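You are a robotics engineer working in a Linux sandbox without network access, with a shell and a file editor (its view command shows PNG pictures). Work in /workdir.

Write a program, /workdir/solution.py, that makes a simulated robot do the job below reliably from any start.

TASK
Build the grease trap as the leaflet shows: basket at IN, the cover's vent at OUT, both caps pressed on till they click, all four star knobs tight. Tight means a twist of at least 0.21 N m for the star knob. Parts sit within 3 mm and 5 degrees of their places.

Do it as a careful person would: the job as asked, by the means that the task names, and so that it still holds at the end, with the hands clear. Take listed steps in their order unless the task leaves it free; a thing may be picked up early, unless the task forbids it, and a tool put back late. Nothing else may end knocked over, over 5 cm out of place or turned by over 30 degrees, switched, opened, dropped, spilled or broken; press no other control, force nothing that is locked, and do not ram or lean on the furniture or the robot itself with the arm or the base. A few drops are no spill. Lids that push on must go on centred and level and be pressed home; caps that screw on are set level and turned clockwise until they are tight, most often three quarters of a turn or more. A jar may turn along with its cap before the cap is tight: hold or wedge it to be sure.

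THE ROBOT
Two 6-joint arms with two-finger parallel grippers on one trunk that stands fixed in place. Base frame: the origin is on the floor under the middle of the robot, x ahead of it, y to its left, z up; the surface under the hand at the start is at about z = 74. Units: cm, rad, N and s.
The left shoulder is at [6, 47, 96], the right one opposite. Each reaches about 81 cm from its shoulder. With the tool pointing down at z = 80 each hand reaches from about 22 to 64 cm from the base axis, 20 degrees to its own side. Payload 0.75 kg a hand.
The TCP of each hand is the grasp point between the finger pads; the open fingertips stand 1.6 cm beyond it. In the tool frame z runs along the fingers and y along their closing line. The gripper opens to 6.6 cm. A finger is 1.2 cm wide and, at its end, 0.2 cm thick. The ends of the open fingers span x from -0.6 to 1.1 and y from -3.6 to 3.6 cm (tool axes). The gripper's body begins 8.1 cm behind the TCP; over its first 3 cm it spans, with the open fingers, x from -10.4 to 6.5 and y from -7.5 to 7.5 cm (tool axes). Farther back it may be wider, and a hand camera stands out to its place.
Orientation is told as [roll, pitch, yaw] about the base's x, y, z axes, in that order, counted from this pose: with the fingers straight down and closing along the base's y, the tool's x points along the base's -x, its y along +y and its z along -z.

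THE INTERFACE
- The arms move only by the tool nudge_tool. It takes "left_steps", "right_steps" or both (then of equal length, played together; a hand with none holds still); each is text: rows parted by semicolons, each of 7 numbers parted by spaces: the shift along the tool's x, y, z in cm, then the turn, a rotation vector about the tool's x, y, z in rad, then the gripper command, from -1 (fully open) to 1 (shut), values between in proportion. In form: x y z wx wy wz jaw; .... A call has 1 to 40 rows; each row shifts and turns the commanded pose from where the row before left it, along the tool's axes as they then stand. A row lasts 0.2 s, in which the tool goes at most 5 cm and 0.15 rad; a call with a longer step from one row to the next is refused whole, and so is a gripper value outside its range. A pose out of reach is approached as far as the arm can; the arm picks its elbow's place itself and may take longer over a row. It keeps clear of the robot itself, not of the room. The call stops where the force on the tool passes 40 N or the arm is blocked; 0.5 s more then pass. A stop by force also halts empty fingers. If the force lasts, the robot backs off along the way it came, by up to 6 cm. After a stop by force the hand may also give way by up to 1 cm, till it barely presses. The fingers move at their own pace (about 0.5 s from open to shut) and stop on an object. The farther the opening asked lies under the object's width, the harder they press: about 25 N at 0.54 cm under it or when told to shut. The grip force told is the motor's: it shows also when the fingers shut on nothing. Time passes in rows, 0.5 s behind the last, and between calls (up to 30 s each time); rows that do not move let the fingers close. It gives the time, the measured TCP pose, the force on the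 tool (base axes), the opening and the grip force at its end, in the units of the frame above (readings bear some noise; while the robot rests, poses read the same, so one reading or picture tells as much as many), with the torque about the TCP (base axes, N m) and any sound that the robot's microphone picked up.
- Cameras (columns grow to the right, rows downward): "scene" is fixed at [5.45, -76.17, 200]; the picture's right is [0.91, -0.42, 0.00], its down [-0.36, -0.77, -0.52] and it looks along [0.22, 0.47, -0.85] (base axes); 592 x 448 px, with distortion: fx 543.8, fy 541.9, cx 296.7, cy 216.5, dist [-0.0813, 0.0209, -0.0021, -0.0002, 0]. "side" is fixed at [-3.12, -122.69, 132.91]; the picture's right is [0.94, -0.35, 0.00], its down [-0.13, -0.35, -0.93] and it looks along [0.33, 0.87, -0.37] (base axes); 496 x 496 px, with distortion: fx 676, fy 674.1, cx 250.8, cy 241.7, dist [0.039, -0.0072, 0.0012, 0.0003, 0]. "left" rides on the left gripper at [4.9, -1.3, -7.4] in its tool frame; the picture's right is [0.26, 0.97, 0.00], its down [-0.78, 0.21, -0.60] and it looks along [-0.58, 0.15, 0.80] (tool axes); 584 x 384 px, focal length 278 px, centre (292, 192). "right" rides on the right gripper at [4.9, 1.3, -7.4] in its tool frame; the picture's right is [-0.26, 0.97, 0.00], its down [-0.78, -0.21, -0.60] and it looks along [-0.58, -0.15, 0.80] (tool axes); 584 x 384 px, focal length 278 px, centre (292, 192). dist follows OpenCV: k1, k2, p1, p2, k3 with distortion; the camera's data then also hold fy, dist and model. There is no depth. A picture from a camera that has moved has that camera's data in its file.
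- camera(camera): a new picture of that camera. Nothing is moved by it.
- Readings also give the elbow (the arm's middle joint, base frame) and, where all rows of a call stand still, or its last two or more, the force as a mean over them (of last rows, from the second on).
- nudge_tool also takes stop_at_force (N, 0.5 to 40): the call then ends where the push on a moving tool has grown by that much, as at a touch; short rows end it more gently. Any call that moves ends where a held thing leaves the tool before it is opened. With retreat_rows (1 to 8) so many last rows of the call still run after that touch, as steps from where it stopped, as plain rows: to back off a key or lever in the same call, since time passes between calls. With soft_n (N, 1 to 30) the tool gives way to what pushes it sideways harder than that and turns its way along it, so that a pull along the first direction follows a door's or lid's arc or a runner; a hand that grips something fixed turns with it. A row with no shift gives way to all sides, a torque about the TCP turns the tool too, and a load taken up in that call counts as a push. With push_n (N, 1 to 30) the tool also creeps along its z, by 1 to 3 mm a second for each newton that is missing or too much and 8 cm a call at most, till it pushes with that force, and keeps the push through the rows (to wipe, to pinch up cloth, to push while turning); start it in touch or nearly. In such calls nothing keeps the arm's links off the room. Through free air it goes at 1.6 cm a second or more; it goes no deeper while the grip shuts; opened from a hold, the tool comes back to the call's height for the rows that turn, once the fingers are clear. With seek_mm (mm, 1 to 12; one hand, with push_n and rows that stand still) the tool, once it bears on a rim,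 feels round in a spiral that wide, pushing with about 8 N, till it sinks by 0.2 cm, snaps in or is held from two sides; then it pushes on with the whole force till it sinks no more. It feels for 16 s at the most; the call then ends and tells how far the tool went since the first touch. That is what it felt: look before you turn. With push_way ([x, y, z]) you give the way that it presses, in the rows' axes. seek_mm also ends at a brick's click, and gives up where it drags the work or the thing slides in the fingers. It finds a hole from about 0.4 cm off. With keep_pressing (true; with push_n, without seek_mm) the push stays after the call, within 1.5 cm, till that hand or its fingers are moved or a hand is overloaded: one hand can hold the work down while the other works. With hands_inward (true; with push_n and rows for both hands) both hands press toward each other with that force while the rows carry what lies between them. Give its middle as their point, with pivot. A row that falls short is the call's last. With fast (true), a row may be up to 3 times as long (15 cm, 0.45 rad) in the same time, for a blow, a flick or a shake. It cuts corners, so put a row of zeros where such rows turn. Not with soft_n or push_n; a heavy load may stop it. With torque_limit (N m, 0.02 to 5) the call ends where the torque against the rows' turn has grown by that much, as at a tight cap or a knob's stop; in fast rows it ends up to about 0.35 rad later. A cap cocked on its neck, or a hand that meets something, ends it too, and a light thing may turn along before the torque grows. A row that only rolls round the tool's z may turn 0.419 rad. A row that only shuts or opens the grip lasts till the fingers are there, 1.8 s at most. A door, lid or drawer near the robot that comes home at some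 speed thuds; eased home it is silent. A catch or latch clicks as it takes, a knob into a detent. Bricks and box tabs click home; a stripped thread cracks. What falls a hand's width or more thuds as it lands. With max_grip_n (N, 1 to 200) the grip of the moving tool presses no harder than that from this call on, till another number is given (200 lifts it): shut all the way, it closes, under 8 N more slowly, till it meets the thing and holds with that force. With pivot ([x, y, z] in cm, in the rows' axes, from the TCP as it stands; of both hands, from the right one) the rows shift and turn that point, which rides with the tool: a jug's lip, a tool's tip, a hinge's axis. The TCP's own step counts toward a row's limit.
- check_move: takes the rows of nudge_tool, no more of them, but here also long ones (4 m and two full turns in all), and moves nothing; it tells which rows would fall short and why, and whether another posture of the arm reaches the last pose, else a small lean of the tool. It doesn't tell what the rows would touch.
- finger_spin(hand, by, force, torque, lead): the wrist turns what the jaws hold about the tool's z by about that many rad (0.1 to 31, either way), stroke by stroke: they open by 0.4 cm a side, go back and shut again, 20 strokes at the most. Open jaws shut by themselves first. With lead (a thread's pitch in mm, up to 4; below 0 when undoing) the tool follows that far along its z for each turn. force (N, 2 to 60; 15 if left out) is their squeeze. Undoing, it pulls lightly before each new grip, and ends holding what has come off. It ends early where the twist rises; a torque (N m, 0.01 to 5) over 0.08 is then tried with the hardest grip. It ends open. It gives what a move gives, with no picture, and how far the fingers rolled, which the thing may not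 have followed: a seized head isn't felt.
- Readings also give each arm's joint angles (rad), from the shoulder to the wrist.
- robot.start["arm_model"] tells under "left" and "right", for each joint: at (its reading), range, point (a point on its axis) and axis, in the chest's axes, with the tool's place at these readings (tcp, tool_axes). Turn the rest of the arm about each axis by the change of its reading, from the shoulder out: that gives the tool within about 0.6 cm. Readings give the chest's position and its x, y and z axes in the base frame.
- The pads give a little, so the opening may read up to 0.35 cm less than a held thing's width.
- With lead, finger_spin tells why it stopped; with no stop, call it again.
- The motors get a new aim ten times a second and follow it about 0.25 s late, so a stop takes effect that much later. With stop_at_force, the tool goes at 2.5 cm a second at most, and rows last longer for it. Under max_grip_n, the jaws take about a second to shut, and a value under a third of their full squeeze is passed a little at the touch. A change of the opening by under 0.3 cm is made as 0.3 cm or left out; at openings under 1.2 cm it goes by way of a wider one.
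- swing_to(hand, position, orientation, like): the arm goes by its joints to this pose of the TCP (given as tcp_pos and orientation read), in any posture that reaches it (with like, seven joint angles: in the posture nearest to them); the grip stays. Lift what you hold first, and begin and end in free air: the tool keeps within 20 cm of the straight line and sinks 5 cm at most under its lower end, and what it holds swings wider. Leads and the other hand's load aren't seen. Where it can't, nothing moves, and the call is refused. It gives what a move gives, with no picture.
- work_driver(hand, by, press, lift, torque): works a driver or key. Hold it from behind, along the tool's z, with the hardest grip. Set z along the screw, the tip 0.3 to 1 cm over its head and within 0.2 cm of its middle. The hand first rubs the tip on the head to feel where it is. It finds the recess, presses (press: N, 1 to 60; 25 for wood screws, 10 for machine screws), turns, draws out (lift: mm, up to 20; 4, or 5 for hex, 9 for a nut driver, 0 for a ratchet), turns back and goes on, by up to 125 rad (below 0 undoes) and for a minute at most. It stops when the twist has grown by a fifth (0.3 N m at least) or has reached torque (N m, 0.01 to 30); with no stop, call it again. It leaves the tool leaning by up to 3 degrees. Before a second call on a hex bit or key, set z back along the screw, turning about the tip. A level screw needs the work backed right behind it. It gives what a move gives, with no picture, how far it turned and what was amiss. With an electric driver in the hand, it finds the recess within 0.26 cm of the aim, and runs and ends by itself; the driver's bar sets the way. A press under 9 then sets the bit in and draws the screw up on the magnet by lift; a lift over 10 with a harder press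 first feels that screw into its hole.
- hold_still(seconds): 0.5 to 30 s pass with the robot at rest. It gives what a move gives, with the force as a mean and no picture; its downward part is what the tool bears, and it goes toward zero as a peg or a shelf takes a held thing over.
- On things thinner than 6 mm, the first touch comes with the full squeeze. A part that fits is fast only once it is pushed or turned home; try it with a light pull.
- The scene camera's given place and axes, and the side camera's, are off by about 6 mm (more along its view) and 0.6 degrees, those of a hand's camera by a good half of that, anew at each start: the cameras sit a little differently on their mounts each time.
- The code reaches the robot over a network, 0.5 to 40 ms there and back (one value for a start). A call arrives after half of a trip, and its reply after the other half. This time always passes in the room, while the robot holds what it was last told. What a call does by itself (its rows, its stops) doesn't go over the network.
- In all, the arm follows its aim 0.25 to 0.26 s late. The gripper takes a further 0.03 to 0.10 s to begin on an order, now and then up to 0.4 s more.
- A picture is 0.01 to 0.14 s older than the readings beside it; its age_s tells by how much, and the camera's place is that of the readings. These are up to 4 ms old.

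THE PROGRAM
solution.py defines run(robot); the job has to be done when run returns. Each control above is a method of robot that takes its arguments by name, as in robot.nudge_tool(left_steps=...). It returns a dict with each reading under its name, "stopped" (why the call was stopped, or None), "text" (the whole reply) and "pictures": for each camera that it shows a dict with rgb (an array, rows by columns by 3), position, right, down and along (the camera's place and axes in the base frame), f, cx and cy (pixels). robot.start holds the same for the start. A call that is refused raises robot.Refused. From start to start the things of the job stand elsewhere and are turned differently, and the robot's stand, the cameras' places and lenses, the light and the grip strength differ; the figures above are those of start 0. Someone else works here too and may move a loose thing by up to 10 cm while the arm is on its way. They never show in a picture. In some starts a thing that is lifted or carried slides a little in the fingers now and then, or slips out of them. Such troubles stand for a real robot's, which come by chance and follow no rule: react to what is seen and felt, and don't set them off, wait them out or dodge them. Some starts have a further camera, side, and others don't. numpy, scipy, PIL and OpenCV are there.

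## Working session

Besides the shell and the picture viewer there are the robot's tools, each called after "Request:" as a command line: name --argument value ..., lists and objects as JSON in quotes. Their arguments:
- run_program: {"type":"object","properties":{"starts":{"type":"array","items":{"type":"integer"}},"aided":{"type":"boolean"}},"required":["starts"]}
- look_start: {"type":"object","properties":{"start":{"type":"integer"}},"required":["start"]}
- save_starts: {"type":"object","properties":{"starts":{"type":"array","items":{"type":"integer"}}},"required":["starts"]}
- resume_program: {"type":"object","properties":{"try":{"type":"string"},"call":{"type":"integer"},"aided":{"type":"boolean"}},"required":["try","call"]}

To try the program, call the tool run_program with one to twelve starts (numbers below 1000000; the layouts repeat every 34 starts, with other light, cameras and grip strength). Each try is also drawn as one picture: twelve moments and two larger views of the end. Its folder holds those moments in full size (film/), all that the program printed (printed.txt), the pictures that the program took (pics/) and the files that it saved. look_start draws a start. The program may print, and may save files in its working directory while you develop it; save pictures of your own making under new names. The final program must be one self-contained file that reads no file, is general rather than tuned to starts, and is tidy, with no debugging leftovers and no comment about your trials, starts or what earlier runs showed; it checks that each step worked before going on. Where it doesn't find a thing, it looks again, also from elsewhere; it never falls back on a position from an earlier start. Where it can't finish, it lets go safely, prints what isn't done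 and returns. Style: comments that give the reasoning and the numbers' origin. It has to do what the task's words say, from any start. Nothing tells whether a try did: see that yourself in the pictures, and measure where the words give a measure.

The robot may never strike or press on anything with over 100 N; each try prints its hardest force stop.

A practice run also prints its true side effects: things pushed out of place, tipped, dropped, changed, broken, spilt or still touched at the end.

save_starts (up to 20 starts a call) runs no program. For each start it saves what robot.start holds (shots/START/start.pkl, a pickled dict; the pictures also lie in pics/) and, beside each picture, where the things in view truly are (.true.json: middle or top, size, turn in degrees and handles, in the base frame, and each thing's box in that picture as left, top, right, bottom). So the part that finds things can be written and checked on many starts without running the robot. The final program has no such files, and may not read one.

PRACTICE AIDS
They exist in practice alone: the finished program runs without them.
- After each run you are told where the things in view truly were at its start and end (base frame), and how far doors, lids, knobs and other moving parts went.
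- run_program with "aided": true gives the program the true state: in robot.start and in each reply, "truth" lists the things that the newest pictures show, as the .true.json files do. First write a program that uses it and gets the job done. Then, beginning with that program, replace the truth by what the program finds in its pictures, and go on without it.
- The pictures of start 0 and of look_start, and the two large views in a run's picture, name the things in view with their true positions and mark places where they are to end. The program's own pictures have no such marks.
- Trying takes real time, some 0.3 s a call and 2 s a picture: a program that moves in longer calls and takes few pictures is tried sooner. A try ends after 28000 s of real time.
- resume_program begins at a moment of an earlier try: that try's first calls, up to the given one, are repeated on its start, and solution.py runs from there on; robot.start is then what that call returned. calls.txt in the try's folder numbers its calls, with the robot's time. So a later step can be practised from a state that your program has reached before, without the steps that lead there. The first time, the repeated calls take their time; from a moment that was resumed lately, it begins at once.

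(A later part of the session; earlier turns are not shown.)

Request:
run_program --starts '[0,1,16,14]' --aided true

```text
start 0: the program ran to its end; ended at 2316 s after 1120 calls; force stops 1, the hardest at 42 N; side effects: gt knob0 is still touched; picture: runs/032_start0/film.png
truly, at the start (base frame, cm): grease trap tank middle [42.5, -2.2, 81.2], turned -126.0 degrees; strainer basket middle [53.1, -48.1, 80.6], turned -124.0 degrees; weir plate middle [52.5, -23.4, 80.9], turned -90.0 degrees; scum plate middle [52.5, -30.6, 80.9], turned -90.0 degrees; weir plate middle [52.5, -27.0, 80.9], turned -90.0 degrees; scum plate middle [52.5, -34.2, 80.9], turned -90.0 degrees; inlet pipe middle [36.0, -25.9, 79.2], turned -90.0 degrees; outlet tee middle [33.2, -47.0, 77.1], turned -124.0 degrees; grease trap cover middle [50.5, 30.0, 76.8], turned -90.0 degrees; rodding cap middle [32.8, 23.4, 75.9], turned -33.0 degrees; star knob middle [36.5, 44.9, 74.9], turned 75.0 degrees; star knob middle [28.2, 43.0, 75.1], turned 156.0 degrees; star knob middle [37.5, 34.4, 75.6], turned 180.0 degrees; star knob middle [31.3, 34.4, 75.6], turned 180.0 degrees; vent cap middle [32.1, 17.9, 75.6], turned 170.0 degrees; lid board middle [45.0, 30.0, 74.4], turned -90.0 degrees
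truly, at the end (base frame, cm): grease trap tank middle [42.1, -1.2, 81.2], turned 96.0 degrees; strainer basket middle [53.1, -48.1, 80.6], turned -124.0 degrees; weir plate middle [52.5, -23.4, 80.9], turned -90.0 degrees; scum plate middle [52.5, -30.6, 80.9], turned -90.0 degrees; weir plate middle [52.5, -27.0, 80.9], turned -90.0 degrees; scum plate middle [52.5, -34.2, 80.9], turned -90.0 degrees; inlet pipe middle [36.0, -25.9, 79.2], turned -90.0 degrees; outlet tee middle [33.2, -47.0, 77.1], turned -124.0 degrees; grease trap cover middle [42.1, -1.2, 89.0], turned 96.0 degrees; rodding cap middle [32.7, 24.6, 75.9], turned -33.0 degrees; star knob middle [49.9, 9.7, 88.3], turned 121.0 degrees; star knob middle [51.2, 8.8, 75.4], turned -50.0 degrees; star knob middle [34.4, -12.1, 88.3], turned -86.0 degrees; star knob middle [52.1, -10.2, 88.3], turned -93.0 degrees; vent cap middle [32.0, 19.0, 75.6], turned 169.0 degrees; lid board middle [45.1, 31.2, 74.4], turned -91.0 degrees

start 1: the program ran to its end; ended at 1797 s after 761 calls; force stops 0; side effects: none; picture: runs/032_start1/film.png
truly, at the start (base frame, cm): grease trap tank middle [49.9, -3.4, 81.2], turned -1.0 degrees; strainer basket middle [70.7, -50.3, 79.9], turned -91.0 degrees; weir plate middle [62.5, -23.4, 80.9], turned -90.0 degrees; scum plate middle [62.5, -30.6, 80.9], turned -90.0 degrees; weir plate middle [62.5, -27.0, 80.9], turned -90.0 degrees; scum plate middle [62.5, -34.2, 80.9], turned -90.0 degrees; inlet pipe middle [46.0, -25.9, 79.2], turned -90.0 degrees; outlet tee middle [58.5, -50.6, 76.8], turned 45.0 degrees; grease trap cover middle [67.8, 32.8, 76.8], turned -19.0 degrees; rodding cap middle [41.6, 26.3, 75.9], turned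 179.0 degrees; star knob middle [47.0, 41.7, 75.6], turned 179.0 degrees; star knob middle [41.0, 50.0, 74.8], turned -42.0 degrees; star knob middle [46.8, 35.1, 75.6], turned 179.0 degrees; star knob middle [40.6, 35.3, 75.6], turned 179.0 degrees; vent cap middle [43.9, 17.1, 75.6], turned -127.0 degrees
truly, at the end (base frame, cm): grease trap tank middle [46.6, 0.2, 81.2], turned 170.0 degrees; strainer basket middle [70.7, -50.3, 79.9], turned -91.0 degrees; weir plate middle [62.5, -23.4, 80.9], turned -90.0 degrees; scum plate middle [62.5, -30.6, 80.9], turned -90.0 degrees; weir plate middle [62.5, -27.0, 80.9], turned -90.0 degrees; scum plate middle [62.5, -34.2, 80.9], turned -90.0 degrees; inlet pipe middle [46.0, -25.9, 79.2], turned -90.0 degrees; outlet tee middle [58.5, -50.6, 76.8], turned 45.0 degrees; grease trap cover middle [46.7, 0.2, 89.0], turned 170.0 degrees; rodding cap middle [41.6, 26.3, 75.9], turned 179.0 degrees; star knob middle [58.0, 7.2, 88.3], turned -44.0 degrees; star knob middle [41.0, 50.0, 74.8], turned -42.0 degrees; star knob middle [38.3, 10.7, 88.3], turned 141.0 degrees; star knob middle [54.9, -10.3, 88.3], turned 102.0 degrees; vent cap middle [43.9, 17.1, 75.6], turned -127.0 degrees; lid board middle [54.2, 30.6, 74.4], turned -91.0 degrees

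start 16: the program ran to its end; ended at 1753 s after 723 calls; force stops 0; side effects: none; picture: runs/032_start16/film.png
truly, at the start (base frame, cm): grease trap tank middle [44.8, 5.1, 81.2], turned -86.0 degrees; strainer basket middle [59.9, -35.8, 80.7], turned -142.0 degrees; weir plate middle [52.5, -13.4, 80.9], turned -90.0 degrees; scum plate middle [52.5, -20.6, 80.9], turned -90.0 degrees; weir plate middle [52.5, -17.0, 80.9], turned -90.0 degrees; scum plate middle [52.5, -24.2, 80.9], turned -90.0 degrees; inlet pipe middle [36.0, -15.9, 79.2], turned -90.0 degrees; outlet tee middle [28.8, -35.4, 76.8], turned 92.0 degrees; grease trap cover middle [50.5, 40.0, 76.8], turned -90.0 degrees; rodding cap middle [32.5, 35.5, 75.9], turned -180.0 degrees; star knob middle [36.3, 59.4, 74.8], turned -79.0 degrees; star knob middle [29.7, 58.6, 74.8], turned 66.0 degrees; star knob middle [36.6, 47.5, 75.6], turned 176.0 degrees; star knob middle [29.3, 44.1, 75.6], turned -38.0 degrees; vent cap middle [31.5, 28.4, 75.6], turned 179.0 degrees; lid board middle [45.0, 40.0, 74.4], turned -90.0 degrees
truly, at the end (base frame, cm): grease trap tank middle [42.3, 7.8, 81.2], turned 133.0 degrees; strainer basket middle [59.9, -35.8, 80.7], turned -142.0 degrees; weir plate middle [52.5, -13.4, 80.9], turned -90.0 degrees; scum plate middle [52.5, -20.6, 80.9], turned -90.0 degrees; weir plate middle [52.5, -17.0, 80.9], turned -90.0 degrees; scum plate middle [52.5, -24.2, 80.9], turned -90.0 degrees; inlet pipe middle [36.0, -15.9, 79.2], turned -90.0 degrees; outlet tee middle [28.8, -35.4, 76.8], turned 92.0 degrees; grease trap cover middle [42.3, 7.9, 89.0], turned 133.0 degrees; rodding cap middle [32.5, 35.5, 75.9], turned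 -180.0 degrees; star knob middle [42.6, -5.6, 88.3], turned -15.0 degrees; star knob middle [42.0, 21.2, 88.3], turned 11.0 degrees; star knob middle [29.0, 9.1, 88.3], turned 102.0 degrees; star knob middle [55.6, 6.5, 88.3], turned 129.0 degrees; vent cap middle [35.7, 14.9, 88.7], turned 101.0 degrees

start 14: the program ran to its end; ended at 1986 s after 858 calls; force stops 0; side effects: none; picture: runs/032_start14/film.png
truly, at the start (base frame, cm): grease trap tank middle [45.8, -1.7, 81.2], turned -102.0 degrees; strainer basket middle [64.7, -45.3, 80.7], turned -107.0 degrees; weir plate middle [57.1, -23.0, 80.9], turned -91.0 degrees; scum plate middle [57.0, -30.2, 80.9], turned -91.0 degrees; weir plate middle [57.1, -26.6, 80.9], turned -91.0 degrees; scum plate middle [57.0, -33.8, 80.9], turned -91.0 degrees; inlet pipe middle [40.6, -25.3, 79.2], turned -91.0 degrees; outlet tee middle [46.9, -53.1, 76.8], turned 33.0 degrees; grease trap cover middle [60.3, 28.8, 76.8], turned 166.0 degrees; rodding cap middle [37.5, 25.5, 75.9], turned 180.0 degrees; star knob middle [42.5, 41.0, 75.6], turned 180.0 degrees; star knob middle [33.0, 41.0, 75.1], turned -90.0 degrees; star knob middle [42.5, 34.4, 75.6], turned 180.0 degrees; star knob middle [34.2, 31.1, 75.6], turned -73.0 degrees; vent cap middle [36.1, 16.7, 75.6], turned -72.0 degrees; lid board middle [50.0, 30.0, 74.4], turned -90.0 degrees
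truly, at the end (base frame, cm): grease trap tank middle [44.2, -4.4, 81.2], turned 165.0 degrees; strainer basket middle [64.7, -45.3, 80.7], turned -107.0 degrees; weir plate middle [57.1, -23.0, 80.9], turned -91.0 degrees; scum plate middle [57.0, -30.2, 80.9], turned -91.0 degrees; weir plate middle [57.1, -26.6, 80.9], turned -91.0 degrees; scum plate middle [57.0, -33.8, 80.9], turned -91.0 degrees; inlet pipe middle [40.6, -25.3, 79.2], turned -91.0 degrees; outlet tee middle [46.9, -53.1, 76.8], turned 33.0 degrees; grease trap cover middle [44.1, -4.3, 89.0], turned 165.0 degrees; rodding cap middle [37.5, 25.5, 75.9], turned -180.0 degrees; star knob middle [51.6, -15.5, 88.3], turned 9.0 degrees; star knob middle [32.2, -10.4, 88.3], turned 34.0 degrees; star knob middle [36.8, 6.8, 88.3], turned 137.0 degrees; star knob middle [56.1, 1.7, 88.3], turned 165.0 degrees; vent cap middle [34.8, -1.9, 88.8], turned -107.0 degrees
```

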